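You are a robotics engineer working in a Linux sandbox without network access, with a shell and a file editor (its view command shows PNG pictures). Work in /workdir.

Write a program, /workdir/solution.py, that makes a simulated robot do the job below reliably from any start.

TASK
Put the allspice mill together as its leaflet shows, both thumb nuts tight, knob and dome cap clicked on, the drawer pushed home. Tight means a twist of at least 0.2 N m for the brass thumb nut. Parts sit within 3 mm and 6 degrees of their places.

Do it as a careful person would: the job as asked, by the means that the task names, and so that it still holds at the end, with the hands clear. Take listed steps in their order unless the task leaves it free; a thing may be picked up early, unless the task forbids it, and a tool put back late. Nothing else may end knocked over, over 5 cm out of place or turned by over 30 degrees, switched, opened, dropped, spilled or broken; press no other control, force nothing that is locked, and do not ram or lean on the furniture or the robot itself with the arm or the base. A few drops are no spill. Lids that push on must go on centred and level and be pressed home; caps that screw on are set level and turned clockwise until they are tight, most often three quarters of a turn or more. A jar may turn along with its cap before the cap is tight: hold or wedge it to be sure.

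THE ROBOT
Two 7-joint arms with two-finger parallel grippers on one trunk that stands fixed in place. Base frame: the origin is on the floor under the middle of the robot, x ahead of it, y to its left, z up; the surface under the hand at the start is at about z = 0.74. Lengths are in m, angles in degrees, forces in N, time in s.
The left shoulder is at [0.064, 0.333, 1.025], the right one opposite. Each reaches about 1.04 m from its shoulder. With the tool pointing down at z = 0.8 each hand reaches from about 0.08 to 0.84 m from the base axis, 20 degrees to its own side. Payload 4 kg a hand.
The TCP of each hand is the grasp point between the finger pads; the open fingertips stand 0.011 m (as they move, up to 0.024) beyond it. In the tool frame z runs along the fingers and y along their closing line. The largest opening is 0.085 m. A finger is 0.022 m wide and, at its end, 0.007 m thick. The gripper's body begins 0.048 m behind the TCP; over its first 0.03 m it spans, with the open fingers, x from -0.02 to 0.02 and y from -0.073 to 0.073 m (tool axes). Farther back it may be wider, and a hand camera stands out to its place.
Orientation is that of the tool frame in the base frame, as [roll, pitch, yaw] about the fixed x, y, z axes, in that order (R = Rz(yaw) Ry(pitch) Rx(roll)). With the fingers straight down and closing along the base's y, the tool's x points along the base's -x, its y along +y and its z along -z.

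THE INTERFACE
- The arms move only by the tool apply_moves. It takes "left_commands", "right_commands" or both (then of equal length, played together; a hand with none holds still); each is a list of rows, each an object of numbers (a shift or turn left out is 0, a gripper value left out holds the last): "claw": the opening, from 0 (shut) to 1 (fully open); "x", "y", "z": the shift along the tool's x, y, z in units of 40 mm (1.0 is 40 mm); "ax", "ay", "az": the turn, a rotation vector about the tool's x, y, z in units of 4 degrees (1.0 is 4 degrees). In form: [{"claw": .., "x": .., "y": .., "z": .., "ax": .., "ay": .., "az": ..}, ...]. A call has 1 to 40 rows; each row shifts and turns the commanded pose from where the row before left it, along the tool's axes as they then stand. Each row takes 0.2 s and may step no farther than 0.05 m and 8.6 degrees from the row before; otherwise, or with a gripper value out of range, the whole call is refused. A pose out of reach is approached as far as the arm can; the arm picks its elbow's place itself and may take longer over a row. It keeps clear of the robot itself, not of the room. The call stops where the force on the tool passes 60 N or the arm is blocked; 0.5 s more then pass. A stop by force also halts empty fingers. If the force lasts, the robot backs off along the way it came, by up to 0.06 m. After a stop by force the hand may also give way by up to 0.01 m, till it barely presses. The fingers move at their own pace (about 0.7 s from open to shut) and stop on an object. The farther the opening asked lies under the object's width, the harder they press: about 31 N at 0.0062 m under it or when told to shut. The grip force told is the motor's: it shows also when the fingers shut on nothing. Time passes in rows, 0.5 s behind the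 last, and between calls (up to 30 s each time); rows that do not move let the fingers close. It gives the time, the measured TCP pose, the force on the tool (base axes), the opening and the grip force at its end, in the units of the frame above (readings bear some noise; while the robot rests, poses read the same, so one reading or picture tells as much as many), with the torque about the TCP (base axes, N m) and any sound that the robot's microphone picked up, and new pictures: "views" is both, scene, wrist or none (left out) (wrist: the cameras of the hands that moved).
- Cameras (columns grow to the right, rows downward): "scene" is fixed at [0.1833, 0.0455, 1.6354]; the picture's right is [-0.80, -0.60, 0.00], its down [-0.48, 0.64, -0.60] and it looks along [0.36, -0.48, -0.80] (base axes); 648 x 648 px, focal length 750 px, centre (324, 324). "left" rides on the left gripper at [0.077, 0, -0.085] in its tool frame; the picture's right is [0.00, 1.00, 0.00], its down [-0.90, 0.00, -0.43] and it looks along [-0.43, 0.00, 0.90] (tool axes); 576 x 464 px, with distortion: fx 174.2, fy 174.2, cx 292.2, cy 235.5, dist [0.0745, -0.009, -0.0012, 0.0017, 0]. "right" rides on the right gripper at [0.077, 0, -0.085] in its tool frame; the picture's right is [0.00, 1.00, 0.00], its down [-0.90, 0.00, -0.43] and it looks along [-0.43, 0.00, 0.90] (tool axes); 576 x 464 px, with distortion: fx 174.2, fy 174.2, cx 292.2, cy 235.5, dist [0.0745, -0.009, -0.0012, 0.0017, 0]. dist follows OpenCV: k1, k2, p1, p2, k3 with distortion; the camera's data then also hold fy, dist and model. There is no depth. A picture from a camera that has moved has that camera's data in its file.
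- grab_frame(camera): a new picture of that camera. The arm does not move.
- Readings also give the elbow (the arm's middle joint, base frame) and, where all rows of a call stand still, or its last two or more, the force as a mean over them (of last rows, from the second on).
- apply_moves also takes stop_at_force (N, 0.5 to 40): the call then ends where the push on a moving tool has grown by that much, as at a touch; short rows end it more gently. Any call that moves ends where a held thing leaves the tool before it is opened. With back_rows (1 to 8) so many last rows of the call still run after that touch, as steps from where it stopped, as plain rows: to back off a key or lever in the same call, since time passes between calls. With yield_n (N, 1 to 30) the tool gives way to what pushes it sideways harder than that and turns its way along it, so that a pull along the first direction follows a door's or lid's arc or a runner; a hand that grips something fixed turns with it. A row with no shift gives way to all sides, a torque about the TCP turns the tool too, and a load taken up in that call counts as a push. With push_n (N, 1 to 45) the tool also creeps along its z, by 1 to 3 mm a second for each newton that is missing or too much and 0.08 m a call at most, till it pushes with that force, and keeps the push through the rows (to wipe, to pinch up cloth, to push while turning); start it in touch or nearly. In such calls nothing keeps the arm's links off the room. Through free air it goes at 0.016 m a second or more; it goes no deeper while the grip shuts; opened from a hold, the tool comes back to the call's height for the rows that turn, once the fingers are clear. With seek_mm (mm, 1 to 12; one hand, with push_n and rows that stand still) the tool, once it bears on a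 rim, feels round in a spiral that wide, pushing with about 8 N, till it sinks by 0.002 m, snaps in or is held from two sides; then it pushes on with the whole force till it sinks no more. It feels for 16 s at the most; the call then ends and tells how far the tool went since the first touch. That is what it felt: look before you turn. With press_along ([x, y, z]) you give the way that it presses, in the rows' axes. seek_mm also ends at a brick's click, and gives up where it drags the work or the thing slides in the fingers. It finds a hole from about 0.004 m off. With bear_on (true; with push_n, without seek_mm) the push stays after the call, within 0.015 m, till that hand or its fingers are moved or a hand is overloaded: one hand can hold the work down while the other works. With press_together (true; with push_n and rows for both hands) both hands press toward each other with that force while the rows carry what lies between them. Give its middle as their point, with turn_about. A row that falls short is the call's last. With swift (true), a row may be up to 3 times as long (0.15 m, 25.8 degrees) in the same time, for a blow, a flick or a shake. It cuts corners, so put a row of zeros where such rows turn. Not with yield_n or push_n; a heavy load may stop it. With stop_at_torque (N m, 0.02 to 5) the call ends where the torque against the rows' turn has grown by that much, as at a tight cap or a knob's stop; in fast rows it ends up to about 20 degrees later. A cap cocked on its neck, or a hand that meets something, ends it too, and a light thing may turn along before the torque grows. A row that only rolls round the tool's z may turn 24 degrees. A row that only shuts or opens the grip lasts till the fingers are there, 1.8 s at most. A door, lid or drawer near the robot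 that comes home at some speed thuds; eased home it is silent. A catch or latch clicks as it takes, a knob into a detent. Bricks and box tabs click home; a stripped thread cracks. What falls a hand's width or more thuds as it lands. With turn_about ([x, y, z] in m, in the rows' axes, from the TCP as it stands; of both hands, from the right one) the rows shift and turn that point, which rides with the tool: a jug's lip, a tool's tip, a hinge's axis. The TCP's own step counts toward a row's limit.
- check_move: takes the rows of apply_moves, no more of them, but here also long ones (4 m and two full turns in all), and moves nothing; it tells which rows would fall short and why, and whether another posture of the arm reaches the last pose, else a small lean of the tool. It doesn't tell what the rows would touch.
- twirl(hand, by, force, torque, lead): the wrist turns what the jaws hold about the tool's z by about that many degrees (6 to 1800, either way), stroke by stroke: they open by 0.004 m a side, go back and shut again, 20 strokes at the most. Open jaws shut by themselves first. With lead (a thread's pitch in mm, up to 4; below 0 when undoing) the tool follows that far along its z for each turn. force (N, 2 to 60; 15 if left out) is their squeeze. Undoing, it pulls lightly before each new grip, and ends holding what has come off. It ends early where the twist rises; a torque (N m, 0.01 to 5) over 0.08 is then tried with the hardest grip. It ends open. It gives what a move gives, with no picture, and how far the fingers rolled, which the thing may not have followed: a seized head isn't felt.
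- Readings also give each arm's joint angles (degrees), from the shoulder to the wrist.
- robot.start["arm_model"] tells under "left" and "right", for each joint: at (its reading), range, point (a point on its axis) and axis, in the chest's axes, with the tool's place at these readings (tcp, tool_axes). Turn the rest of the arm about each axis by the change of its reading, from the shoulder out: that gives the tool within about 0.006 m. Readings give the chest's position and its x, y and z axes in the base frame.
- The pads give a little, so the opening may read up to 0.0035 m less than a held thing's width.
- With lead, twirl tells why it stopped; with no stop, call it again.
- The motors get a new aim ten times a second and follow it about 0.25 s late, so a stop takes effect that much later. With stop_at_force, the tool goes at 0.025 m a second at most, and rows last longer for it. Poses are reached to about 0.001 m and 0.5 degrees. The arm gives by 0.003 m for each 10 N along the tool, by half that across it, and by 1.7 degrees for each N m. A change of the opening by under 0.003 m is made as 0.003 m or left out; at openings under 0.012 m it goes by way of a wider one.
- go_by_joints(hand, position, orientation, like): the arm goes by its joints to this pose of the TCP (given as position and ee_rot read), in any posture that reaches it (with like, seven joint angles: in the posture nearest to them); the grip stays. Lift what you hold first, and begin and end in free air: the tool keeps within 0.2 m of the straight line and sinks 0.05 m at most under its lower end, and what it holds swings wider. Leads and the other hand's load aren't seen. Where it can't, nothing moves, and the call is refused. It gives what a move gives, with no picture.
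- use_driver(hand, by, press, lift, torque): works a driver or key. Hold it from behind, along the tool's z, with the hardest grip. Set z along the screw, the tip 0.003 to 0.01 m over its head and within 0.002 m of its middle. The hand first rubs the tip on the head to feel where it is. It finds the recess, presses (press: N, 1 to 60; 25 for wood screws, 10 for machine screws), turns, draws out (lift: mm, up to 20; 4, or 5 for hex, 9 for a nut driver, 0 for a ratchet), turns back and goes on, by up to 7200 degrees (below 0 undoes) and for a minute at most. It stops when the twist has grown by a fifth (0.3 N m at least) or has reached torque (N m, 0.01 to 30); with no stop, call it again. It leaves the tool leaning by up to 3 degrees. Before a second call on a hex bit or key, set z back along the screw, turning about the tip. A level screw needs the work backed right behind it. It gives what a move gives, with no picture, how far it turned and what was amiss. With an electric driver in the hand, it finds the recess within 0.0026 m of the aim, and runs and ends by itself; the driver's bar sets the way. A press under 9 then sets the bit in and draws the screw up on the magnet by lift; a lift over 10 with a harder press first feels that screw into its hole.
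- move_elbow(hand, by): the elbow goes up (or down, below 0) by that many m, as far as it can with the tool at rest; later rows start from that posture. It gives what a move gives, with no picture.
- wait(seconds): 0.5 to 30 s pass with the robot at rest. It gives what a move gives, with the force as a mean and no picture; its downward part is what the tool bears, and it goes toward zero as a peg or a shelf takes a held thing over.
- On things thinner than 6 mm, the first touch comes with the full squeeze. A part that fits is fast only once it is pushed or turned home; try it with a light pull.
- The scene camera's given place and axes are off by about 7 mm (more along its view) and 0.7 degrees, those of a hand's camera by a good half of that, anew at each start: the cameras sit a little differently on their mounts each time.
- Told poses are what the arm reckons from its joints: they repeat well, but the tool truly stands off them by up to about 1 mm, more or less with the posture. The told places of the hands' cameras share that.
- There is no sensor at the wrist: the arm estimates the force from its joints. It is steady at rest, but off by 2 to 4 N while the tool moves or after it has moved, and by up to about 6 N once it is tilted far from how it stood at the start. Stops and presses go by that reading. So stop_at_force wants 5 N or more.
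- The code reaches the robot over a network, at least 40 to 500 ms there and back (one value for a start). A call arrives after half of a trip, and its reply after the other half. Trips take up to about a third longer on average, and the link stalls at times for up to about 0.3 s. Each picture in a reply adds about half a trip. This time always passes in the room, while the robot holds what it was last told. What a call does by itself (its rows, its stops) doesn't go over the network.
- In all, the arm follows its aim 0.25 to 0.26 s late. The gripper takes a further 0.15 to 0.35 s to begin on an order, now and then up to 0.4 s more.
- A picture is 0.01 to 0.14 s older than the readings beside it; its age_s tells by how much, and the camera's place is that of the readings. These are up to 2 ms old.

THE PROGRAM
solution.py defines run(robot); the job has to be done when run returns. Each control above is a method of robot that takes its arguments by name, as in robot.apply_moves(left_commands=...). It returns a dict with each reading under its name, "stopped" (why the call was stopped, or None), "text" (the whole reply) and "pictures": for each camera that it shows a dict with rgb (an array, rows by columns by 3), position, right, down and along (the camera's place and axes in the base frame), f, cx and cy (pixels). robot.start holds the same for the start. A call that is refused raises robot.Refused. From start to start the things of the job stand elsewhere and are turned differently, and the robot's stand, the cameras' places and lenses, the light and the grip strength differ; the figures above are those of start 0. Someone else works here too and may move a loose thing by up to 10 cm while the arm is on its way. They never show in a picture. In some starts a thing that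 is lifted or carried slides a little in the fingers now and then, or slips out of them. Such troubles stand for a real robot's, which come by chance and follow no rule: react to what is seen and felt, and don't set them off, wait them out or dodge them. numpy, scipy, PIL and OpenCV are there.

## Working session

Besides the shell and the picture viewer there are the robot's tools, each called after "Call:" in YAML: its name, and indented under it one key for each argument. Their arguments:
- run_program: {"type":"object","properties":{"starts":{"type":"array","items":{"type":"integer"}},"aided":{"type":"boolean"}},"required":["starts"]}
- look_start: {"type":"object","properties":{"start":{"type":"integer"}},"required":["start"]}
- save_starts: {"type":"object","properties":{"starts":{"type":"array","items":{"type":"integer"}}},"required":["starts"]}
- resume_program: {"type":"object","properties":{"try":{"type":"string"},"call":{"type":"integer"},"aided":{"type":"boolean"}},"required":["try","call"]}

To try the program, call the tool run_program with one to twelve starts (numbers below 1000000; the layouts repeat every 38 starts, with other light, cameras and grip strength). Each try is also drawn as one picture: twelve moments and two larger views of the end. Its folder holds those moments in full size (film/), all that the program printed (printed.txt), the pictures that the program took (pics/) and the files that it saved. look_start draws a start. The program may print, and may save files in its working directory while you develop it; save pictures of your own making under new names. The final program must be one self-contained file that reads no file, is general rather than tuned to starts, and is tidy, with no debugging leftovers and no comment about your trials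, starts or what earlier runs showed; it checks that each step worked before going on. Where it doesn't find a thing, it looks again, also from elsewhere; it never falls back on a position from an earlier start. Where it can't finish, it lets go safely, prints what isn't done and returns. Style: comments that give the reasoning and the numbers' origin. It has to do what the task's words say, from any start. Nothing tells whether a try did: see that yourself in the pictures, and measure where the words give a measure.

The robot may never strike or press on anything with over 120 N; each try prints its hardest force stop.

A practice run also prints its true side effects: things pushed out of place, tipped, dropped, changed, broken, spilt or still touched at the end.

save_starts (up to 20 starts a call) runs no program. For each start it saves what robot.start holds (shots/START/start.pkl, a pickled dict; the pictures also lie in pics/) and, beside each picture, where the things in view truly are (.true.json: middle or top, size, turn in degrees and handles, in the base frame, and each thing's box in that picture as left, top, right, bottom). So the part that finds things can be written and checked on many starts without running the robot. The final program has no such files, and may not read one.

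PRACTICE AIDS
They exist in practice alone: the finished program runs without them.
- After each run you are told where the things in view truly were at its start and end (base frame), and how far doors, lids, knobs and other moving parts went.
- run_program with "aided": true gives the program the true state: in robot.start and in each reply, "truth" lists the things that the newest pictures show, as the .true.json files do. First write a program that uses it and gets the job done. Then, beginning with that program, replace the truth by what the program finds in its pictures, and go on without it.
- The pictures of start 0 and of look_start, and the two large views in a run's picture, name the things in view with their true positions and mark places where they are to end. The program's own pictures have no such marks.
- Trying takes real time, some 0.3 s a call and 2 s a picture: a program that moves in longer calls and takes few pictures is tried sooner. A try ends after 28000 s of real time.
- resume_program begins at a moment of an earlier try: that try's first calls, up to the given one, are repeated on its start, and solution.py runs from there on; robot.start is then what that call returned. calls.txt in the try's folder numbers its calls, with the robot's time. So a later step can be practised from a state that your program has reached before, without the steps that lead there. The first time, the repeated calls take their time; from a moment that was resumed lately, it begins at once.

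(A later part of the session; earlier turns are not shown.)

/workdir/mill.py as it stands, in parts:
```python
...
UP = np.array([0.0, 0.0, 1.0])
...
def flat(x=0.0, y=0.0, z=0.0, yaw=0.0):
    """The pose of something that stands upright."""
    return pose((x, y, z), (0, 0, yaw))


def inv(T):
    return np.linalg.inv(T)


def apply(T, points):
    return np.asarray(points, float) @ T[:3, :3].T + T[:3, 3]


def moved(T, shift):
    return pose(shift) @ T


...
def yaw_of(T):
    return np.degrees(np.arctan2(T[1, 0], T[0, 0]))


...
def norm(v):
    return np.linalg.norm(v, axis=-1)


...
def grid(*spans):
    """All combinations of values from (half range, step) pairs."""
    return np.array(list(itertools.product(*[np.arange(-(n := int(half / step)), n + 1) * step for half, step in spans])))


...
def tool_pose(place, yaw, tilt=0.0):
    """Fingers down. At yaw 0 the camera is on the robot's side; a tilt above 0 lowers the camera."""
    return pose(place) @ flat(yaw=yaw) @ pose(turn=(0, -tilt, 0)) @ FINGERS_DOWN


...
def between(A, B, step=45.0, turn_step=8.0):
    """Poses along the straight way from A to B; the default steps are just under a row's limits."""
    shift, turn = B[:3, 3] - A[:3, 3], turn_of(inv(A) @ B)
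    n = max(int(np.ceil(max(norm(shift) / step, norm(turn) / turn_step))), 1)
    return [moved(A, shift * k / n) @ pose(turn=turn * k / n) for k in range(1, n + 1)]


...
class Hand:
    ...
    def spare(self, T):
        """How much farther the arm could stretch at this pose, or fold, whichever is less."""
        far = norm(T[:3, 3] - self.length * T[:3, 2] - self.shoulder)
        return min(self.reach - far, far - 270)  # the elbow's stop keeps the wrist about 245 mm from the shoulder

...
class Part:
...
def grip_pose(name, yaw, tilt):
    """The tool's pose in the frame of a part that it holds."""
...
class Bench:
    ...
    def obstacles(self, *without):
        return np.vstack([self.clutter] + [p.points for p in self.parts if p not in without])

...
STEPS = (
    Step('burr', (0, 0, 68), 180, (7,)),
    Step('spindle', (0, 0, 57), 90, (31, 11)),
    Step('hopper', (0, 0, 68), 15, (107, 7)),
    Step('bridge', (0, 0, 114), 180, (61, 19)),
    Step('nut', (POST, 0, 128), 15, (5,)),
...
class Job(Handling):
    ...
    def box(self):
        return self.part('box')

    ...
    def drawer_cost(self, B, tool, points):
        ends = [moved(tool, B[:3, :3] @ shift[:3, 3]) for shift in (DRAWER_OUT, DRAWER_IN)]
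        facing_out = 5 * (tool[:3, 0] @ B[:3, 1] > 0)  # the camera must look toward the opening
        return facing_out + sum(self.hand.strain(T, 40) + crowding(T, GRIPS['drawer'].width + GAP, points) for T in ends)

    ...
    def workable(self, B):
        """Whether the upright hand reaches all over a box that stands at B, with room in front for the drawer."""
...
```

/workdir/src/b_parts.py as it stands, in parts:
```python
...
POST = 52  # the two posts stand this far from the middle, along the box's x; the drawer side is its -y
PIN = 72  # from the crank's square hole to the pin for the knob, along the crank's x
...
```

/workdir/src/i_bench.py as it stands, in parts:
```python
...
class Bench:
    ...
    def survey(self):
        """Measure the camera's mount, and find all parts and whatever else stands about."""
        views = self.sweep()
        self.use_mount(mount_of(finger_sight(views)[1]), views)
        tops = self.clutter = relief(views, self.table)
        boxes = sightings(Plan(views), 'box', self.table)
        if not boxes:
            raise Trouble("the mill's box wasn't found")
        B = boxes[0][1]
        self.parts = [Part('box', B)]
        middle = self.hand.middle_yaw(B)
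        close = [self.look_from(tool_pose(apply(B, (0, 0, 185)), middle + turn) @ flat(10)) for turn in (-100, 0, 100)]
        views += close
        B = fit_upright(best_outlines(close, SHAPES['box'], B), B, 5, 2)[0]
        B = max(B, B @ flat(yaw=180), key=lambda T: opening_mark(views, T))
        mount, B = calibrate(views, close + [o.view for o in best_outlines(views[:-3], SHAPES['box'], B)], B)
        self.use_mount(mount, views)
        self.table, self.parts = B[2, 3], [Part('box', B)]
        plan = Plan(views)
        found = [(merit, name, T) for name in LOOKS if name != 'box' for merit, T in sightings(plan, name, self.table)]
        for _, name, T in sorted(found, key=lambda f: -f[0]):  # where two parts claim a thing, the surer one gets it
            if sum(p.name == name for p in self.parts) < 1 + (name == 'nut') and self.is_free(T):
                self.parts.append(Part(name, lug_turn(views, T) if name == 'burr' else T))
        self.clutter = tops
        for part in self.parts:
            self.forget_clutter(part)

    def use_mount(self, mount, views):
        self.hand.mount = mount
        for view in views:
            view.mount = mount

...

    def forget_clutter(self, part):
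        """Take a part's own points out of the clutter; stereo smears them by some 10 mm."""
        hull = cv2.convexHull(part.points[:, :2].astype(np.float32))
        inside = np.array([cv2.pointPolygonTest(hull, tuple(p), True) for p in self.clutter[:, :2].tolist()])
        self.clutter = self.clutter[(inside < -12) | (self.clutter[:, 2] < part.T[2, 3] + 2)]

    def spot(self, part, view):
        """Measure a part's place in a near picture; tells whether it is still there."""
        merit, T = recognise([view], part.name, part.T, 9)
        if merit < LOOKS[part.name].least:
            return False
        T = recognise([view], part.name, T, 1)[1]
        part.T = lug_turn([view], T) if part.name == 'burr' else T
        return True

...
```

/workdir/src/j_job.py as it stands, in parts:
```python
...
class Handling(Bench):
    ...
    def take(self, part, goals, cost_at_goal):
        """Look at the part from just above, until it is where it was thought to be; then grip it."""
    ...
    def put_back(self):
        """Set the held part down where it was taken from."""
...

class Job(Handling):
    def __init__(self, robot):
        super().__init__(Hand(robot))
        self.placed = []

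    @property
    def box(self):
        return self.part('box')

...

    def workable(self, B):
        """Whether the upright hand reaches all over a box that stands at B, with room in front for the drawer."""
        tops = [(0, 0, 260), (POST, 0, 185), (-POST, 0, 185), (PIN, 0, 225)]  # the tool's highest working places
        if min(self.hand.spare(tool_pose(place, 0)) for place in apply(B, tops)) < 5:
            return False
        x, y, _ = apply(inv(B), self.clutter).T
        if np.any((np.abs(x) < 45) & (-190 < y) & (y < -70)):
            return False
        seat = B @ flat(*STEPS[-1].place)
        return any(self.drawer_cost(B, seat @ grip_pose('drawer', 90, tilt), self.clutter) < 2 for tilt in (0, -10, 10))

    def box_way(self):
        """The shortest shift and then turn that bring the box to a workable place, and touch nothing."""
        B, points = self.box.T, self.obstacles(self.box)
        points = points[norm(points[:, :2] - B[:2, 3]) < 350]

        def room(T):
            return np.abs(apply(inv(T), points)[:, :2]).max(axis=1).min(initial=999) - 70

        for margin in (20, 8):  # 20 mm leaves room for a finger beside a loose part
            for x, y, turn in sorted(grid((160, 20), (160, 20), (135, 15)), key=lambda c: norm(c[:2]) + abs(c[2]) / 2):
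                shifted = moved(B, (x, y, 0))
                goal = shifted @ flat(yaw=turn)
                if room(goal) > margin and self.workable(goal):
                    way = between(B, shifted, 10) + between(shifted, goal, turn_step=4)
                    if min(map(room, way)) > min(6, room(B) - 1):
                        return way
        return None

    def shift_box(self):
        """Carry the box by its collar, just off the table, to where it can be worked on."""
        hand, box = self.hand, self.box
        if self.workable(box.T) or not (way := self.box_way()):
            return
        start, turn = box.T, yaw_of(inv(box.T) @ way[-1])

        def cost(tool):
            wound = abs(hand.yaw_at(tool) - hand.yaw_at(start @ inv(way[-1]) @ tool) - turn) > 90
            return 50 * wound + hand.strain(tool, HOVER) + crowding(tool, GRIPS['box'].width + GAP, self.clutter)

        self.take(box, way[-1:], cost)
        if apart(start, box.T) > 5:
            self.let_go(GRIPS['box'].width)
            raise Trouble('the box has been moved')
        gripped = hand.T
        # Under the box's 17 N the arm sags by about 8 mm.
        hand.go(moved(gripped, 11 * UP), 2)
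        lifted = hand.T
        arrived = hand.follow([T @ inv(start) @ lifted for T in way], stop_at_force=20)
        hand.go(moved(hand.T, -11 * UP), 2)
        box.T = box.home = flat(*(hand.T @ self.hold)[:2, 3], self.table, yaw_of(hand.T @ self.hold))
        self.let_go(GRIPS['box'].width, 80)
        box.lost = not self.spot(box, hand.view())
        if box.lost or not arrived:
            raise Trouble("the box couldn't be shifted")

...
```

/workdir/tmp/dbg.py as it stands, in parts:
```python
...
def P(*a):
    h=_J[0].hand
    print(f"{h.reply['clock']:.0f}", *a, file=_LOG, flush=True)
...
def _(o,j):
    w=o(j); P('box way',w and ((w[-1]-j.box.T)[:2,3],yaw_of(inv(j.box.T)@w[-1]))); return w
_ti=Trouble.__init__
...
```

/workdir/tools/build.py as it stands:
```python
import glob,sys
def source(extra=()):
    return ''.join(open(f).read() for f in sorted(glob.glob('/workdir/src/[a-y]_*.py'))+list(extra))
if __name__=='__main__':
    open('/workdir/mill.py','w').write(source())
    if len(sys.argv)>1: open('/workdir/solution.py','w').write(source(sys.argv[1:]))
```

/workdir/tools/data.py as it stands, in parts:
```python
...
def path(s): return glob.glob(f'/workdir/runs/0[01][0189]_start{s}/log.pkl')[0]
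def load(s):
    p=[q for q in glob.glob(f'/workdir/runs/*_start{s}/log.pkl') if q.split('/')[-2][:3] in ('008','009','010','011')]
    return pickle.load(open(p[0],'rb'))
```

View /workdir/start0/pics/000_scene.png

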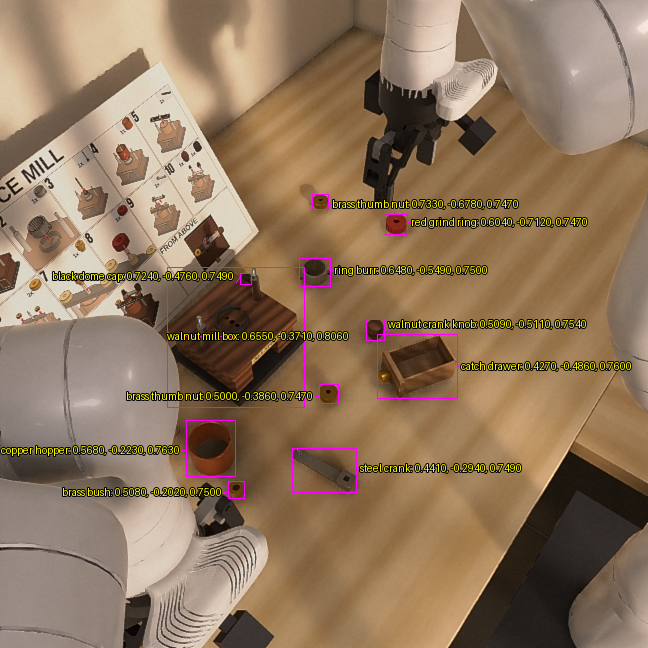

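```bash
cd /workdir; export OMP_NUM_THREADS=1 OPENBLAS_NUM_THREADS=1; python3 tools/build.py tmp/dbg.py; time python3 tmp/mock.py; head -c 3000 /tmp/mock/log.txt | grep -v '^    #'; grep -v '^    #' /tmp/mock/log.txt | head -5
cat > tmp/bp.py <<'E'
import sys; sys.path.insert(0,'/workdir/tools')
from viz import *
b=pickle.load(open(sys.argv[1],'rb'))
class R: start=b['start']
j=Job(R); j.parts=[Part(n,T) for n,T in b['parts']]; j.clutter=b['clutter']; j.table=b['table']
im=np.full((1100,900,3),255,np.uint8)
def px(p): return (int(100-p[1]+0),int(1050-p[0]))
im=np.full((900,1100,3),255,np.uint8)
for p in j.clutter: cv2.circle(im,px(p),2,(0,0,int(np.clip(p[2]-740,0,255))),-1)
for part in j.parts:
    for p in part.points: cv2.circle(im,px(p),1,(0,150,0),-1)
for p in apply(j.box.T,[(0,-70-k,0) for k in range(100)]): cv2.circle(im,px(p),1,(255,0,0),-1)
cv2.imwrite('/workdir/tmp/a.png',im)
B=j.box.T
for x,y,t in [(0,0,0),(-70,0,-90),(-80,0,-90),(-60,0,-90),(-80,0,-75),(-100,0,-90)]:
    G=moved(B,(x,y,0))@flat(yaw=t)
    tops = [(0, 0, 260), (POST, 0, 185), (-POST, 0, 185), (PIN, 0, 225)]
    seat = G @ flat(*STEPS[-1].place)
    points=j.obstacles(j.box)
    print(x,y,t,j.workable(G),[round(j.hand.spare(tool_pose(place, 0))) for place in apply(G, tops)],[round(j.drawer_cost(G, seat @ grip_pose('drawer', 90, tilt), j.clutter),2) for tilt in (0,-10,10)],np.abs(apply(inv(G), points)[:, :2]).max(axis=1).min(initial=999) - 70)
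E
python3 tmp/bp.py /tmp/mock/bench.pkl
```

```text
51 mount [ 1.03 -1.78 -5.51 -0.15  0.18 -0.61] table 739.5 bias [0. 0. 0.] cpu 14
51 box 658,-443,82; cap 489,-548,0; ring 428,-765,0; bridge 658,-268,90; hopper 556,-226,0; nut 484,-481,0; knob 655,-787,0; nut 571,-578,0; bush 484,-288,0; drawer 374,-415,38; burr 437,-669,59; spindle 713,-303,0; crank 706,-626,-158;
51 box way None
69 hold burr q 0.14 [ 9.53  0.14  5.58 -0.11 23.56 -0.  ] w 38.0 tool yaw 82 tilt -0
69 box q 0.10 [0. 0.] -0.00
0 0 0 False [48, 76, 72, 61] [np.float64(381.23), np.float64(94.6), np.float64(807.36)] 11.837234450836547
-70 0 -90 False [110, 92, 189, 59] [np.float64(0.0), np.float64(0.0), np.float64(0.0)] 2.3630728264466825
-80 0 -90 False [118, 101, 198, 68] [np.float64(0.0), np.float64(0.0), np.float64(0.0)] 0.9790507489012725
-60 0 -90 False [101, 83, 180, 50] [np.float64(0.0), np.float64(0.0), np.float64(0.0)] 3.7470949039920356
-80 0 -75 False [118, 104, 195, 71] [np.float64(0.0), np.float64(0.0), np.float64(0.01)] 11.403599809740228
-100 0 -90 True [136, 120, 216, 87] [np.float64(0.0), np.float64(0.0), np.float64(0.0)] -14.913552491840505
real	0m23.776s
user	0m23.342s
sys	0m0.153s
```

View /workdir/tmp/a.png

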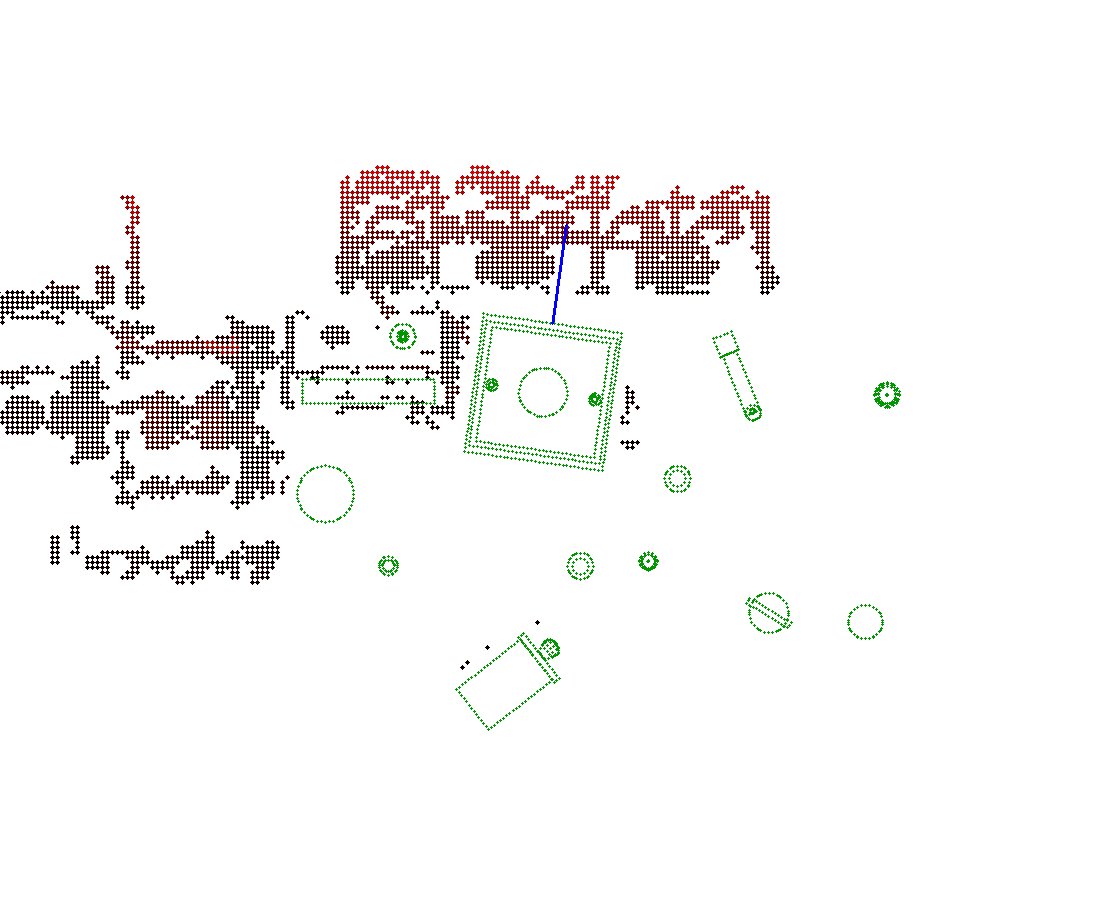

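```bash
cd /workdir; export OMP_NUM_THREADS=1 OPENBLAS_NUM_THREADS=1
python3 - <<'E'
import re
p='src/i_bench.py'; s=open(p).read()
old=s[s.index("        self.clutter = tops\n        for part in self.parts:"):s.index("    def use_mount")]
s=s.replace(old,"        self.clutter = self.without_parts(tops)\n\n")
old=s[s.index("    def forget_clutter"):s.index("    def spot")]
s=s.replace(old,'''    def without_parts(self, points):
        """The points that belong to no part. Stereo smears a part by some 10 mm, and leaves specks up to 30 mm from it."""
        off = np.full(len(points), np.inf)
        for part in self.parts:
            hull = cv2.convexHull(part.points[:, :2].astype(np.float32))
            outside = np.array([-cv2.pointPolygonTest(hull, tuple(p), True) for p in points[:, :2].tolist()])
            off = np.minimum(off, np.where(points[:, 2] > part.T[2, 3] + 2, outside, np.inf))
        points, off = points[off > 12], off[off > 12]
        cells = tuple(np.int32((points[:, :2] - points[:, :2].min(axis=0, initial=0)) / 5).T)
        taken = np.zeros(np.max(cells, axis=1, initial=0) + 1, bool)
        taken[cells] = True
        patch = ndimage.label(ndimage.binary_dilation(taken))[0][cells]
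        return points[np.isin(patch, patch[off > 30])]

''')
open(p,'w').write(s)
p='src/j_job.py'; s=open(p).read()
old=s[s.index("    def box_way"):s.index("        start, turn = box.T")]
s=s.replace(old,'''    def box_way(self):
        """The easiest shift and then turn that bring the box to a workable place, and the loose parts in that way."""
        B = self.box.T
        loose = [p for p in self.parts if p is not self.box and p.T[2, 3] < self.table + 2]
        fixed, best = self.obstacles(self.box, *loose), (np.inf, [], [])
        fixed = fixed[norm(fixed[:, :2] - B[:2, 3]) < 350]
        moves = grid((160, 10), (160, 10), (135, 15))
        efforts = norm(moves[:, :2]) + np.abs(moves[:, 2]) / 2
        for effort, (x, y, turn) in zip(np.sort(efforts), moves[np.argsort(efforts)]):
            if effort > best[0]:
                break
            shifted = moved(B, (x, y, 0))
            goal = shifted @ flat(yaw=turn)
            if box_room([goal], fixed) > 10 and self.workable(goal, 10):
                way = between(B, shifted, 10) + between(shifted, goal, turn_step=4)
                if box_room(way, fixed) > min(6, box_room([B], fixed) - 1):
                    crowd = [p for p in loose if box_room(way, p.points) < 4 or box_room([goal], p.points) < 12]
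                    best = min(best, (effort + 80 * len(crowd), way, crowd), key=lambda b: b[0])
        return best[1:]

    def set_aside(self, part, way):
        """Move a loose part to the nearest open place off the box's way."""
        points = self.obstacles(part)
        for shift in sorted(grid((300, 20), (300, 20)), key=norm):
            T = moved(part.T, (*shift, 0))
            if (self.hand.spare(tool_pose(T[:3, 3] + 100 * UP, 0)) > 25 and on_bench(T)
                    and box_room(way, T[None, :3, 3]) > part.shape.radius + 40
                    and norm(points[:, :2] - T[:2, 3]).min() > part.shape.radius + 40):
                self.take(part, [T], self.hand.strain)
                part.home = T
                return self.put_back()

    def shift_box(self):
        """Carry the box by its collar, just off the table, to where it can be worked on."""
        hand, box = self.hand, self.box
        if self.workable(box.T):
            return
        way, crowd = self.box_way()
        if not way:
            return
        for part in crowd:
            self.set_aside(part, way)
''')
s=s.replace('''    def workable(self, B):''','''    def workable(self, B, margin=0):''')
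s=s.replace("for place in apply(B, tops)) < 5:","for place in apply(B, tops)) < 5 + margin:")
s=s.replace("np.any((np.abs(x) < 45) & (-190 < y) & (y < -70))","np.any((np.abs(x) < 45 + margin) & (-190 - margin < y) & (y < -70))")
s=s.replace('''class Job(Handling):''','''def box_room(poses, points):
    """How near the box's square base comes to the points in any of these poses."""
    return min(np.abs(apply(inv(T), points)[:, :2]).max(axis=1).min(initial=np.inf) for T in poses) - 70


def on_bench(T):
    """Whether a place lies within the area on which the parts are laid out."""
    return 370 < T[0, 3] < 720 and -750 < T[1, 3] < -150


class Job(Handling):''')
open(p,'w').write(s)
p='tmp/dbg.py'; s=open(p).read()
s=s.replace("w=o(j); P('box way',w and ((w[-1]-j.box.T)[:2,3],yaw_of(inv(j.box.T)@w[-1]))); return w","t=_time.process_time(); w,c=o(j); P('box way',w and ((w[-1]-j.box.T)[:2,3],yaw_of(inv(j.box.T)@w[-1])),[p.name for p in c],'cpu %.1f'%(_time.process_time()-t)); return w,c")
open(p,'w').write(s)
E
python3 tools/build.py tmp/dbg.py; /usr/bin/time -v python3 tmp/mock.py 2>&1 | egrep -i 'maximum res|Traceback|Error|Elapsed'; grep -v '^    #' /tmp/mock/log.txt | head -5; python3 tmp/bp.py /tmp/mock/bench.pkl >/dev/null; ps aux | head -20; free -m
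```

```text
51 mount [ 1.03 -1.78 -5.51 -0.15  0.18 -0.61] table 739.5 bias [0. 0. 0.] cpu 14
51 box 658,-443,82; cap 489,-548,0; ring 428,-765,0; bridge 658,-268,90; hopper 556,-226,0; nut 484,-481,0; knob 655,-787,0; nut 571,-578,0; bush 484,-288,0; drawer 374,-415,38; burr 437,-669,59; spindle 713,-303,0; crank 706,-626,-158;
51 box way None
69 hold burr q 0.14 [ 9.53  0.14  5.58 -0.11 23.56 -0.  ] w 38.0 tool yaw 82 tilt -0
69 box q 0.10 [0. 0.] -0.00
USER       PID %CPU %MEM    VSZ   RSS TTY      STAT START   TIME COMMAND
root         1  0.3  0.3  65504 13468 ?        S<Ll 16:00   0:37 /process_api --firecracker-init --addr 0.0.0.0:2024 --max-ws-buffer-size 32768 --block-local-connections --log-vsock-port 5002 --control-vsock-port 5001 --listen-vsock-port 2024 --tcp-readiness-only --auth-required
root         2  0.0  0.0      0     0 ?        S    16:00   0:00 [kthreadd]
root         3  0.0  0.0      0     0 ?        S    16:00   0:00 [pool_workqueue_release]
root         4  0.0  0.0      0     0 ?        I<   16:00   0:00 [kworker/R-rcu_gp]
root         5  0.0  0.0      0     0 ?        I<   16:00   0:00 [kworker/R-sync_wq]
root         6  0.0  0.0      0     0 ?        I<   16:00   0:00 [kworker/R-kvfree_rcu_reclaim]
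root         7  0.0  0.0      0     0 ?        I<   16:00   0:00 [kworker/R-slub_flushwq]
root         8  0.0  0.0      0     0 ?        I<   16:00   0:00 [kworker/R-netns]
root        10  0.0  0.0      0     0 ?        I<   16:00   0:00 [kworker/0:0H-kblockd]
root        13  0.0  0.0      0     0 ?        I<   16:00   0:00 [kworker/R-mm_percpu_wq]
root        14  0.0  0.0      0     0 ?        S    16:00   0:00 [ksoftirqd/0]
root        15  0.0  0.0      0     0 ?        I    16:00   0:01 [rcu_preempt]
root        16  0.0  0.0      0     0 ?        S    16:00   0:00 [rcu_exp_par_gp_kthread_worker/0]
root        17  0.0  0.0      0     0 ?        S    16:00   0:00 [rcu_exp_gp_kthread_worker]
root        18  0.0  0.0      0     0 ?        S    16:00   0:00 [migration/0]
root        19  0.0  0.0      0     0 ?        I<   16:00   0:00 [kworker/R-vmap_drain]
root        20  0.0  0.0      0     0 ?        I<   16:00   0:00 [kworker/R-vmap_drain_helpers]
root        21  0.0  0.0      0     0 ?        S    16:00   0:00 [cpuhp/0]
root        22  0.0  0.0      0     0 ?        S    16:00   0:00 [cpuhp/1]
               total        used        free      shared  buff/cache   available
Mem:            3984         369        3515          13         322        3615
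Swap:              0           0           0
```

```bash
cd /workdir; export OMP_NUM_THREADS=1 OPENBLAS_NUM_THREADS=1
echo "import resource; print('maxrss MB',resource.getrusage(resource.RUSAGE_SELF).ru_maxrss/1024)" >> tmp/mock.py; time python3 tmp/mock.py; grep -v '^    #' /tmp/mock/log.txt | head -5;  python3 tmp/bp.py /tmp/mock/bench.pkl
```

```text
maxrss MB 195.48828125
51 mount [ 1.03 -1.78 -5.51 -0.15  0.18 -0.61] table 739.5 bias [0. 0. 0.] cpu 14
51 box 658,-443,82; cap 489,-548,0; ring 428,-765,0; bridge 658,-268,90; hopper 556,-226,0; nut 484,-481,0; knob 655,-787,0; nut 571,-578,0; bush 484,-288,0; drawer 374,-415,38; burr 437,-669,59; spindle 713,-303,0; crank 706,-626,-158;
51 box way (array([-100.,   20.]), np.float64(-2.7505650093298933e-17)) ['nut'] cpu 3.9
68 hold nut q 0.07 [ -6.98   0.09 -14.05   0.     3.33   0.  ] w 24.0 tool yaw 45 tilt -0
72 sink nut True calls 3 off (tool frame xy, z) [-0.  -0.  -1.5]
0 0 0 False [48, 76, 72, 61] [np.float64(381.23), np.float64(94.6), np.float64(807.36)] 11.837234450836547
-70 0 -90 False [110, 92, 189, 59] [np.float64(0.0), np.float64(0.0), np.float64(0.0)] 5.823128020310094
-80 0 -90 False [118, 101, 198, 68] [np.float64(0.0), np.float64(0.0), np.float64(0.0)] 4.439105942764684
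-60 0 -90 False [101, 83, 180, 50] [np.float64(0.0), np.float64(0.0), np.float64(0.0)] 7.207150097855447
-80 0 -75 False [118, 104, 195, 71] [np.float64(0.0), np.float64(0.0), np.float64(0.0)] 11.403599809740228
-100 0 -90 True [136, 120, 216, 87] [np.float64(0.0), np.float64(0.0), np.float64(0.0)] -14.913552491840505
real	0m24.375s
user	0m24.233s
sys	0m0.112s
```

Call:
run_program:
  starts: [0,2,26,8,18,31]
  aided: true

```text
start 0: the program ran to its end; ended at 144 s after 59 calls; force stops 0; side effects: none; picture: runs/017_start0/film.png
truly, at the start (base frame, m): walnut mill box middle [0.655, -0.371, 0.806], turned -92.0 degrees; ring burr middle [0.648, -0.549, 0.75], turned -131.0 degrees; burr spindle middle [0.704, -0.183, 0.804], turned -88.0 degrees; copper hopper middle [0.568, -0.223, 0.763], turned 1.0 degrees; iron bridge middle [0.648, -0.15, 0.767], turned -88.0 degrees; brass bush middle [0.508, -0.202, 0.75], turned 115.0 degrees; red grind ring middle [0.604, -0.712, 0.747], turned -42.0 degrees; steel crank middle [0.441, -0.294, 0.749], turned 4.0 degrees; catch drawer middle [0.427, -0.486, 0.76], turned 149.0 degrees; brass thumb nut middle [0.5, -0.386, 0.747], turned 72.0 degrees; brass thumb nut middle [0.733, -0.678, 0.747], turned -152.0 degrees; black dome cap middle [0.724, -0.476, 0.749], turned 9.0 degrees; walnut crank knob middle [0.509, -0.511, 0.754], turned 3.0 degrees; cork stopper middle [0.482, -0.049, 0.752], turned -90.0 degrees; cork stopper middle [0.482, 0.013, 0.752], turned -90.0 degrees; cork stopper middle [0.482, 0.075, 0.752], turned -90.0 degrees
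truly, at the end (base frame, m): walnut mill box middle [0.651, -0.374, 0.806], turned -82.0 degrees; ring burr middle [0.648, -0.549, 0.75], turned -131.0 degrees; burr spindle middle [0.704, -0.183, 0.804], turned -88.0 degrees; copper hopper middle [0.568, -0.223, 0.763], turned 1.0 degrees; iron bridge middle [0.648, -0.15, 0.767], turned -88.0 degrees; brass bush middle [0.508, -0.202, 0.75], turned 115.0 degrees; red grind ring middle [0.604, -0.712, 0.747], turned -42.0 degrees; steel crank middle [0.441, -0.294, 0.749], turned 4.0 degrees; catch drawer middle [0.427, -0.486, 0.76], turned 149.0 degrees; brass thumb nut middle [0.5, -0.386, 0.747], turned 72.0 degrees; brass thumb nut middle [0.733, -0.678, 0.747], turned -152.0 degrees; black dome cap middle [0.724, -0.476, 0.749], turned 9.0 degrees; walnut crank knob middle [0.509, -0.511, 0.754], turned 3.0 degrees; mill leaflet middle [0.862, -0.353, 0.873], turned -88.0 degrees; spindle stand middle [0.675, -0.149, 0.751], turned -88.0 degrees; lemongrass stalk middle [0.497, 0.399, 0.787], turned -90.0 degrees
ine 1460, in run
    self.attempt(self.shift_box)
    ~~~~~~~~~~~~^^^^^^^^^^^^^^^^
  File "solution.py", line 1450, in attempt
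    return action(*arguments)
  File "solution.py", line 1312, in shift_box
    raise Trouble("the box couldn't be shifted")
<run_path>.Trouble: the box couldn't be shifted

start 2: the program ran to its end; ended at 1213 s after 418 calls; force stops 0; side effects: mill knob is still touched; picture: runs/017_start2/film.png
truly, at the start (base frame, m): walnut mill box middle [0.652, -0.369, 0.806], turned -82.0 degrees; ring burr middle [0.549, -0.578, 0.75], turned 7.0 degrees; burr spindle middle [0.715, -0.2, 0.804], turned -90.0 degrees; copper hopper middle [0.412, -0.267, 0.763], turned -159.0 degrees; iron bridge middle [0.66, -0.165, 0.767], turned -90.0 degrees; brass bush middle [0.601, -0.09, 0.75], turned 34.0 degrees; red grind ring middle [0.404, -0.556, 0.747], turned 167.0 degrees; steel crank middle [0.659, -0.562, 0.749], turned 41.0 degrees; catch drawer middle [0.554, -0.228, 0.76], turned -103.0 degrees; brass thumb nut middle [0.471, -0.472, 0.747], turned 173.0 degrees; brass thumb nut middle [0.53, -0.353, 0.747], turned 172.0 degrees; black dome cap middle [0.595, -0.713, 0.749], turned -154.0 degrees; walnut crank knob middle [0.539, -0.517, 0.754], turned 43.0 degrees; header sign middle [0.701, 0.015, 0.83], turned -90.0 degrees; rack upright middle [0.627, -0.013, 0.782], turned -90.0 degrees; rack upright middle [0.627, 0.043, 0.782], turned -90.0 degrees
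truly, at the end (base frame, m): walnut mill box middle [0.651, -0.37, 0.806], turned -81.0 degrees; ring burr middle [0.651, -0.37, 0.818], turned -79.0 degrees; burr spindle middle [0.658, -0.374, 0.857], turned -63.0 degrees; copper hopper middle [0.651, -0.369, 0.831], turned -166.0 degrees; iron bridge middle [0.659, -0.373, 0.863], turned -64.0 degrees; brass bush middle [0.66, -0.375, 0.87], turned 39.0 degrees; red grind ring middle [0.663, -0.376, 0.887], turned -158.0 degrees; steel crank middle [0.525, -0.486, 0.749], turned -67.0 degrees; catch drawer middle [0.554, -0.228, 0.76], turned -103.0 degrees; brass thumb nut middle [0.609, -0.276, 0.747], turned -102.0 degrees; brass thumb nut middle [0.629, -0.438, 0.815], turned -90.0 degrees; black dome cap middle [0.515, -0.459, 0.763], turned -133.0 degrees; walnut crank knob middle [0.661, -0.439, 0.93], turned 96.0 degrees; mill leaflet middle [0.865, -0.355, 0.873], turned -92.0 degrees; spindle stand middle [0.687, -0.164, 0.751], turned -90.0 degrees; lemongrass stalk middle [0.497, 0.399, 0.787], turned -90.0 degrees
ttempt
    return action(*arguments)
  File "solution.py", line 1435, in do
    part.T = self.set_in(step)
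             ~~~~~~~~~~~^^^^^^
  File "solution.py", line 1385, in set_in
    raise Trouble(f"the {part.name} doesn't go into its place")
<run_path>.Trouble: the knob doesn't go into its place

start 26: the program ran to its end; ended at 140 s after 56 calls; force stops 0; side effects: none; picture: runs/017_start26/film.png
truly, at the start (base frame, m): walnut mill box middle [0.647, -0.385, 0.806], turned -87.0 degrees; ring burr middle [0.511, -0.625, 0.75], turned -37.0 degrees; burr spindle middle [0.661, -0.225, 0.804], turned -87.0 degrees; copper hopper middle [0.478, -0.11, 0.763], turned 175.0 degrees; iron bridge middle [0.604, -0.194, 0.767], turned -87.0 degrees; brass bush middle [0.802, -0.049, 0.75], turned -100.0 degrees; red grind ring middle [0.578, -0.716, 0.747], turned 2.0 degrees; steel crank middle [0.509, -0.368, 0.749], turned -130.0 degrees; catch drawer middle [0.47, -0.225, 0.76], turned 63.0 degrees; brass thumb nut middle [0.382, -0.526, 0.747], turned -80.0 degrees; brass thumb nut middle [0.387, -0.398, 0.747], turned -12.0 degrees; black dome cap middle [0.436, -0.372, 0.749], turned -87.0 degrees; walnut crank knob middle [0.642, -0.599, 0.754], turned 82.0 degrees; cork stopper middle [0.482, 0.013, 0.752], turned -90.0 degrees; cork stopper middle [0.482, -0.049, 0.752], turned -90.0 degrees; cork stopper middle [0.482, 0.075, 0.752], turned -90.0 degrees
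truly, at the end (base frame, m): walnut mill box middle [0.639, -0.407, 0.806], turned -123.0 degrees; ring burr middle [0.511, -0.625, 0.75], turned -37.0 degrees; burr spindle middle [0.661, -0.225, 0.804], turned -87.0 degrees; copper hopper middle [0.478, -0.11, 0.763], turned 175.0 degrees; iron bridge middle [0.604, -0.194, 0.767], turned -87.0 degrees; brass bush middle [0.802, -0.049, 0.75], turned -100.0 degrees; red grind ring middle [0.578, -0.716, 0.747], turned 2.0 degrees; steel crank middle [0.509, -0.368, 0.749], turned -130.0 degrees; catch drawer middle [0.47, -0.225, 0.76], turned 63.0 degrees; brass thumb nut middle [0.382, -0.526, 0.747], turned -80.0 degrees; brass thumb nut middle [0.387, -0.398, 0.747], turned -12.0 degrees; black dome cap middle [0.436, -0.372, 0.749], turned -87.0 degrees; walnut crank knob middle [0.642, -0.599, 0.754], turned 82.0 degrees; mill leaflet middle [0.865, -0.413, 0.873], turned -89.0 degrees; spindle stand middle [0.631, -0.192, 0.751], turned -87.0 degrees; lemongrass stalk middle [0.497, 0.399, 0.787], turned -90.0 degrees
ine 1460, in run
    self.attempt(self.shift_box)
    ~~~~~~~~~~~~^^^^^^^^^^^^^^^^
  File "solution.py", line 1450, in attempt
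    return action(*arguments)
  File "solution.py", line 1312, in shift_box
    raise Trouble("the box couldn't be shifted")
<run_path>.Trouble: the box couldn't be shifted

start 8: the program ran to its end; ended at 463 s after 144 calls; force stops 0; side effects: none; picture: runs/017_start8/film.png
truly, at the start (base frame, m): walnut mill box middle [0.656, -0.444, 0.806], turned 82.0 degrees; ring burr middle [0.435, -0.669, 0.75], turned 60.0 degrees; burr spindle middle [0.712, -0.304, 0.804], turned -90.0 degrees; copper hopper middle [0.555, -0.226, 0.763], turned 151.0 degrees; iron bridge middle [0.657, -0.269, 0.767], turned -90.0 degrees; brass bush middle [0.483, -0.289, 0.75], turned 168.0 degrees; red grind ring middle [0.426, -0.765, 0.747], turned 12.0 degrees; steel crank middle [0.671, -0.639, 0.749], turned -159.0 degrees; catch drawer middle [0.372, -0.414, 0.76], turned 38.0 degrees; brass thumb nut middle [0.483, -0.481, 0.747], turned -135.0 degrees; brass thumb nut middle [0.57, -0.578, 0.747], turned -179.0 degrees; black dome cap middle [0.487, -0.548, 0.749], turned -83.0 degrees; walnut crank knob middle [0.653, -0.788, 0.754], turned 171.0 degrees; header sign middle [0.701, -0.085, 0.83], turned -90.0 degrees; rack upright middle [0.627, -0.057, 0.782], turned -90.0 degrees; rack upright middle [0.627, -0.113, 0.782], turned -90.0 degrees
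truly, at the end (base frame, m): walnut mill box middle [0.546, -0.424, 0.806], turned 82.0 degrees; ring burr middle [0.559, -0.414, 0.825], turned 78.0 degrees; burr spindle middle [0.751, -0.306, 0.748], turned 159.0 degrees; copper hopper middle [0.555, -0.226, 0.763], turned 151.0 degrees; iron bridge middle [0.656, -0.269, 0.767], turned -91.0 degrees; brass bush middle [0.483, -0.289, 0.75], turned 168.0 degrees; red grind ring middle [0.426, -0.765, 0.747], turned 12.0 degrees; steel crank middle [0.671, -0.639, 0.749], turned -159.0 degrees; catch drawer middle [0.372, -0.414, 0.76], turned 38.0 degrees; brass thumb nut middle [0.423, -0.54, 0.747], turned -135.0 degrees; brass thumb nut middle [0.57, -0.578, 0.747], turned -179.0 degrees; black dome cap middle [0.487, -0.548, 0.749], turned -83.0 degrees; walnut crank knob middle [0.653, -0.788, 0.754], turned 171.0 degrees; header sign middle [0.701, -0.085, 0.83], turned -90.0 degrees; rack upright middle [0.627, -0.057, 0.782], turned -90.0 degrees; rack upright middle [0.627, -0.113, 0.782], turned -90.0 degrees
~~^^^^^^^^^^^^^^^^^^^^^^^^^^^^^^^^^^^^^^^^^^^^^^^^^^^^^^^^^^^^^^^^^^^^^^^^^
  File "solution.py", line 1083, in take
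    self.search(part)
    ~~~~~~~~~~~^^^^^^
  File "solution.py", line 1051, in search
    raise Trouble(f"the {part.name} wasn't found")
<run_path>.Trouble: the spindle wasn't found

start 18: the program ran to its end; ended at 855 s after 180 calls; force stops 0; side effects: none; picture: runs/017_start18/film.png
truly, at the start (base frame, m): walnut mill box middle [0.624, -0.414, 0.806], turned 122.0 degrees; ring burr middle [0.398, -0.447, 0.75], turned -136.0 degrees; burr spindle middle [0.715, -0.25, 0.804], turned -90.0 degrees; copper hopper middle [0.789, -0.1, 0.763], turned 20.0 degrees; iron bridge middle [0.66, -0.215, 0.767], turned -90.0 degrees; brass bush middle [0.607, -0.139, 0.75], turned -175.0 degrees; red grind ring middle [0.616, -0.55, 0.747], turned -53.0 degrees; steel crank middle [0.495, -0.757, 0.749], turned -169.0 degrees; catch drawer middle [0.452, -0.306, 0.76], turned 124.0 degrees; brass thumb nut middle [0.677, -0.658, 0.747], turned -79.0 degrees; brass thumb nut middle [0.762, -0.715, 0.747], turned -74.0 degrees; black dome cap middle [0.67, -0.56, 0.749], turned -109.0 degrees; walnut crank knob middle [0.463, -0.486, 0.754], turned -26.0 degrees; cork stopper middle [0.482, -0.037, 0.752], turned -90.0 degrees; cork stopper middle [0.482, -0.099, 0.752], turned -90.0 degrees; price sign middle [0.56, -0.035, 0.763], turned -90.0 degrees
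truly, at the end (base frame, m): walnut mill box middle [0.628, -0.427, 0.806], turned -148.0 degrees; ring burr middle [0.629, -0.427, 0.818], turned -148.0 degrees; burr spindle middle [0.628, -0.427, 0.856], turned -55.0 degrees; copper hopper middle [0.628, -0.427, 0.831], turned 26.0 degrees; iron bridge middle [0.629, -0.426, 0.858], turned -148.0 degrees; brass bush middle [0.628, -0.427, 0.864], turned -165.0 degrees; red grind ring middle [0.628, -0.427, 0.881], turned -45.0 degrees; steel crank middle [0.599, -0.448, 0.896], turned -145.0 degrees; catch drawer middle [0.612, -0.401, 0.772], turned -148.0 degrees; brass thumb nut middle [0.584, -0.454, 0.869], turned -105.0 degrees; brass thumb nut middle [0.672, -0.399, 0.869], turned -72.0 degrees; black dome cap middle [0.627, -0.427, 0.914], turned -101.0 degrees; walnut crank knob middle [0.568, -0.469, 0.902], turned -26.0 degrees; spindle stand middle [0.687, -0.215, 0.751], turned -90.0 degrees; cork stopper middle [0.482, -0.099, 0.752], turned -90.0 degrees; rack upright middle [0.627, -0.063, 0.782], turned -90.0 degrees

start 31: the program ran to its end; ended at 155 s after 54 calls; force stops 0; side effects: none; picture: runs/017_start31/film.png
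truly, at the start (base frame, m): walnut mill box middle [0.749, -0.69, 0.806], turned 19.0 degrees; ring burr middle [0.452, -0.233, 0.75], turned 140.0 degrees; burr spindle middle [0.672, -0.273, 0.804], turned -94.0 degrees; copper hopper middle [0.448, -0.146, 0.763], turned -31.0 degrees; iron bridge middle [0.62, -0.234, 0.767], turned -94.0 degrees; brass bush middle [0.654, -0.084, 0.75], turned -122.0 degrees; red grind ring middle [0.606, -0.485, 0.747], turned -150.0 degrees; steel crank middle [0.518, -0.566, 0.749], turned 149.0 degrees; catch drawer middle [0.646, -0.401, 0.76], turned -95.0 degrees; brass thumb nut middle [0.554, -0.404, 0.747], turned -87.0 degrees; brass thumb nut middle [0.677, -0.564, 0.747], turned 94.0 degrees; black dome cap middle [0.557, -0.218, 0.749], turned -83.0 degrees; walnut crank knob middle [0.509, -0.461, 0.754], turned -79.0 degrees; cork stopper middle [0.482, -0.049, 0.752], turned -90.0 degrees; cork stopper middle [0.482, 0.013, 0.752], turned -90.0 degrees; price sign middle [0.56, 0.015, 0.763], turned -90.0 degrees
truly, at the end (base frame, m): walnut mill box middle [0.749, -0.69, 0.806], turned 19.0 degrees; ring burr middle [0.452, -0.233, 0.75], turned 140.0 degrees; burr spindle middle [0.672, -0.273, 0.804], turned -94.0 degrees; copper hopper middle [0.448, -0.146, 0.763], turned -31.0 degrees; iron bridge middle [0.62, -0.234, 0.767], turned -94.0 degrees; brass bush middle [0.654, -0.084, 0.75], turned -122.0 degrees; red grind ring middle [0.606, -0.485, 0.747], turned -150.0 degrees; steel crank middle [0.356, -0.386, 0.749], turned 149.0 degrees; catch drawer middle [0.646, -0.401, 0.76], turned -95.0 degrees; brass thumb nut middle [0.554, -0.404, 0.747], turned -87.0 degrees; brass thumb nut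 middle [0.677, -0.564, 0.747], turned 94.0 degrees; black dome cap middle [0.557, -0.218, 0.749], turned -83.0 degrees; walnut crank knob middle [0.509, -0.461, 0.754], turned -79.0 degrees; lemongrass stalk middle [0.497, 0.399, 0.787], turned -90.0 degrees; top rail middle [0.497, 0.225, 0.746], turned -88.0 degrees; mill leaflet middle [0.875, -0.28, 0.873], turned -89.0 degrees
1450, in attempt
    return action(*arguments)
  File "solution.py", line 1298, in shift_box
    self.take(box, way[-1:], cost)
    ~~~~~~~~~^^^^^^^^^^^^^^^^^^^^^
  File "solution.py", line 1103, in take
    raise Trouble(f"the {part.name} wasn't gripped")
<run_path>.Trouble: the box wasn't gripped
```

```bash
cd /workdir; grep -v '^    #' runs/017_start18/log.txt | cut -c1-230
```

```text
61 mount [-2.2   2.41  0.69 -0.23  0.11  0.32] table 740.1 bias [ 0.   -0.61 -0.08] cpu 15
61 box 624,-414,123; ring 616,-550,0; cap 670,-560,0; knob 463,-486,0; bridge 660,-215,90; nut 677,-658,0; nut 762,-715,0; hopper 789,-101,0; bush 607,-139,0; burr 398,-447,44; drawer 453,-306,124; crank 529,-750,-169; spindle 715
61 box way (array([  0., -10.]), np.float64(89.99999999999999)) [] cpu 0.1
78 spot box True merit 0.64 moved [-0.38  0.11  0.  ] 0.0 tool yaw 123 tilt -0 truth [ 624. -414.  806.] foot 740 yaw 122.0 tilt 0
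100 spot box True merit 0.68 moved [0.65 0.63 0.  ] -0.0 tool yaw 212 tilt -0 truth [ 628. -427.  806.] foot 740 yaw -148.0 tilt 0
106 spot burr True merit 0.58 moved [-0.3  -0.17  0.  ] -0.0 tool yaw 44 tilt -0 truth [ 398. -447.  750.] foot 740 yaw -136.0 tilt 0
118 hold burr q 0.58 [-0.25 -0.1   0.15  0.08  0.31  0.  ] w 40.2 tool yaw 32 tilt -0
118 box q 0.69 [0.09 0.  ] 0.01
123 sink burr True calls 3 off (tool frame xy, z) [-0.4  -0.06 -0.04]
126 check burr dz 0.1 q 0.75 truth [ 628. -427.  818.] foot 808 yaw -148.0 tilt 0
133 spot spindle True merit 0.46 moved [-0.27  0.4   0.  ] -0.0 tool yaw 195 tilt -0 truth [ 715. -250.  804.] foot 745 yaw -90.0 tilt 0
144 hold spindle q 0.44 [ 0.15 -0.03 -0.02  0.25  0.39  0.  ] w 8.2 tool yaw 228 tilt -0
144 box q 0.75 [-0.3   0.06] -0.07
151 sink spindle True calls 4 off (tool frame xy, z) [-0.21  0.26 -0.17]
154 check spindle dz 0.8 q 0.46 truth [ 628. -427.  856.] foot 797 yaw -58.0 tilt 0
159 spot hopper True merit 0.79 moved [1.16 0.55 0.  ] 0.0 tool yaw 195 tilt -20 truth [ 789. -100.  763.] foot 740 yaw 20.0 tilt 0
170 hold hopper q 0.77 [-0.4  -0.01 -0.44 -0.14 -0.31 -0.  ] w 56.9 tool yaw 197 tilt -20
170 box q 0.48 [-0.09 -0.18] -0.00
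181 sink hopper True calls 4 off (tool frame xy, z) [ 0.72 -0.29  0.6 ]
185 check hopper dz -10.8 q 0.84 truth [ 628. -427.  831.] foot 808 yaw 26.0 tilt 0
191 spot bridge True merit 0.81 moved [-0.46 -0.13  0.  ] 0.1 tool yaw 270 tilt -20 truth [ 660. -215.  767.] foot 763 yaw -90.0 tilt 0
202 hold bridge q 0.67 [-1.05 -0.11  0.35  0.08  0.64 -0.  ] w 24.2 tool yaw 213 tilt -20
202 box q 0.73 [ 0.11 -0.04] 0.06
231 sink bridge True calls 7 off (tool frame xy, z) [-0.8  -0.4   1.37]
236 check bridge dz -0.8 q 0.74 truth [ 629. -426.  858.] foot 854 yaw -148.0 tilt 0
243 spot nut True merit 0.84 moved [-0.6  -0.76  0.  ] 0.0 tool yaw 45 tilt -0 truth [ 677. -658.  747.] foot 740 yaw -79.0 tilt 0
254 hold nut q 0.73 [-0.41  0.08 -0.02  0.   -0.11  0.  ] w 26.1 tool yaw 47 tilt -0
254 box q 0.66 [0.26 0.01] 0.11
259 sink nut True calls 3 off (tool frame xy, z) [ 0.13  0.31 -0.08]
      twirl keys {'stopped': None, 'clock': 322.9, 'fingers rolled': 800.0, 'strokes': 5}
      twirl keys {'stopped': None, 'clock': 384.6, 'fingers rolled': 720.0, 'strokes': 5}
      twirl keys {'stopped': 'the twist at the wrist rose to the torque asked for', 'clock': 462.9, 'fingers rolled': 670.0, 'strokes': 7}
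466 check nut dz 0.3 q 0.82 truth [ 584. -454.  869.] foot 862 yaw -105.0 tilt 0
471 spot nut True merit 0.84 moved [ 0.17 -0.7   0.  ] 0.0 tool yaw 150 tilt -20 truth [ 762. -715.  747.] foot 740 yaw -74.0 tilt 0
482 hold nut q 0.71 [ 0.29  0.21 -0.02  0.02 -0.09  0.  ] w 25.4 tool yaw 182 tilt -20
482 box q 0.82 [-0.15  0.13] 0.01
486 sink nut True calls 3 off (tool frame xy, z) [ 0.3  -0.07 -0.07]
      twirl keys {'stopped': None, 'clock': 553.4, 'fingers rolled': 910.0, 'strokes': 6}
      twirl keys {'stopped': None, 'clock': 614.5, 'fingers rolled': 720.0, 'strokes': 5}
      twirl keys {'stopped': 'the twist at the wrist rose to the torque asked for', 'clock': 679.1, 'fingers rolled': 552.0, 'strokes': 6}
682 check nut dz 0.1 q 0.89 truth [ 672. -399.  869.] foot 862 yaw -72.0 tilt 0
686 spot bush True merit 0.70 moved [0.09 0.1  0.  ] 0.0 tool yaw 120 tilt 0 truth [ 607. -139.  750.] foot 740 yaw -175.0 tilt 0
697 hold bush q 0.86 [ 0.14 -0.04  0.03 -0.02 -0.34 -0.  ] w 18.7 tool yaw 122 tilt 0
697 box q 0.75 [ 0.3  -0.27] 0.03
697 seat off (box frame) [-0.6  -0.18  0.  ] bridge [ -0.6   -0.18 114.     0.     0.   180.  ]
706 sink bush True calls 4 off (tool frame xy, z) [ 0.16 -0.    0.47]
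709 check bush dz 0.3 q 0.81 truth [ 629. -427.  864.] foot 854 yaw -172.0 tilt 0
712 spot ring True merit 0.71 moved [-0.62  0.03  0.  ] 0.0 tool yaw 120 tilt -0 truth [ 616. -550.  747.] foot 740 yaw -53.0 tilt 0
722 hold ring q 0.78 [ 0.19 -0.05  0.15 -0.02  0.85  0.  ] w 33.5 tool yaw 122 tilt -0
722 box q 0.69 [-0.04  0.1 ] 0.14
722 seat off (box frame) [-0.26  0.14  0.  ] bush [ -0.26   0.14 114.     0.     0.   150.  ]
729 sink ring True calls 3 off (tool frame xy, z) [ 0.59  0.91 -0.26]
732 check ring dz 0.1 q 0.73 truth [ 628. -427.  881.] foot 874 yaw -50.0 tilt 0
736 spot crank True merit 0.60 moved [-0.24 -0.41  0.  ] -0.3 tool yaw 191 tilt -0 truth [ 495. -757.  749.] foot 740 yaw -169.0 tilt 0
748 hold crank q 0.54 [-0.18 -0.01 -0.08 -0.11 -0.22  0.  ] w 19.9 tool yaw 212 tilt -0
748 box q 0.82 [0.29 0.23] -0.12
748 seat off (box frame) [0.82 0.59 0.  ] ring [  0.82   0.59 134.     0.     0.   150.  ]
754 sink crank True calls 3 off (tool frame xy, z) [0.42 0.02 0.18]
757 check crank dz -0.4 q 0.47 truth [ 598. -446.  896.] foot 883 yaw -148.0 tilt 5
763 spot cap True merit 0.82 moved [ 0.25 -0.58  0.  ] 0.0 tool yaw 90 tilt 0 truth [ 670. -560.  749.] foot 740 yaw -109.0 tilt 0
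773 hold cap q 0.61 [ 0.24 -0.04  0.04 -0.04 -0.03  0.  ] w 17.9 tool yaw 92 tilt -0
773 box q 0.72 [-0.05 -0.24] -0.02
773 seat off (box frame) [1.82 0.01 0.  ] crank [ -0.19   0.01 149.84   0.     4.55  -0.25]
778 sink cap True calls 3 off (tool frame xy, z) [-0.39 -0.9   0.86]
784 check cap dz -0.0 q 0.70 truth [ 628. -427.  913.] foot 904 yaw -106.0 tilt 0
788 spot knob True merit 0.80 moved [-0.3  -0.44  0.  ] 0.0 tool yaw 45 tilt -0 truth [ 463. -486.  754.] foot 740 yaw -26.0 tilt 0
797 hold knob q 0.52 [-0.3  -0.07  0.01 -0.02 -0.02  0.  ] w 24.6 tool yaw 48 tilt -0
797 box q 0.64 [-0.03  0.08] 0.07
797 seat off (box frame) [2.76 0.52 0.17] crank [  2.82   1.1  149.64  -0.02  -0.18  -0.47]
803 sink knob True calls 3 off (tool frame xy, z) [-0.73 -0.68 -1.28]
812 check knob dz -5.3 q 0.23 truth [ 568. -469.  902.] foot 887 yaw -25.0 tilt 5
819 spot drawer True merit 0.72 moved [0.   0.73 0.  ] 0.0 tool yaw 213 tilt 20 truth [ 452. -306.  760.] foot 740 yaw 124.0 tilt 0
830 hold drawer q 0.76 [-0.78 -0.03  0.04 -0.19 -0.44  0.  ] w 58.1 tool yaw 303 tilt 20
830 box q 0.37 [-1.9  -2.66] -1.09
854 end cpu 23
```

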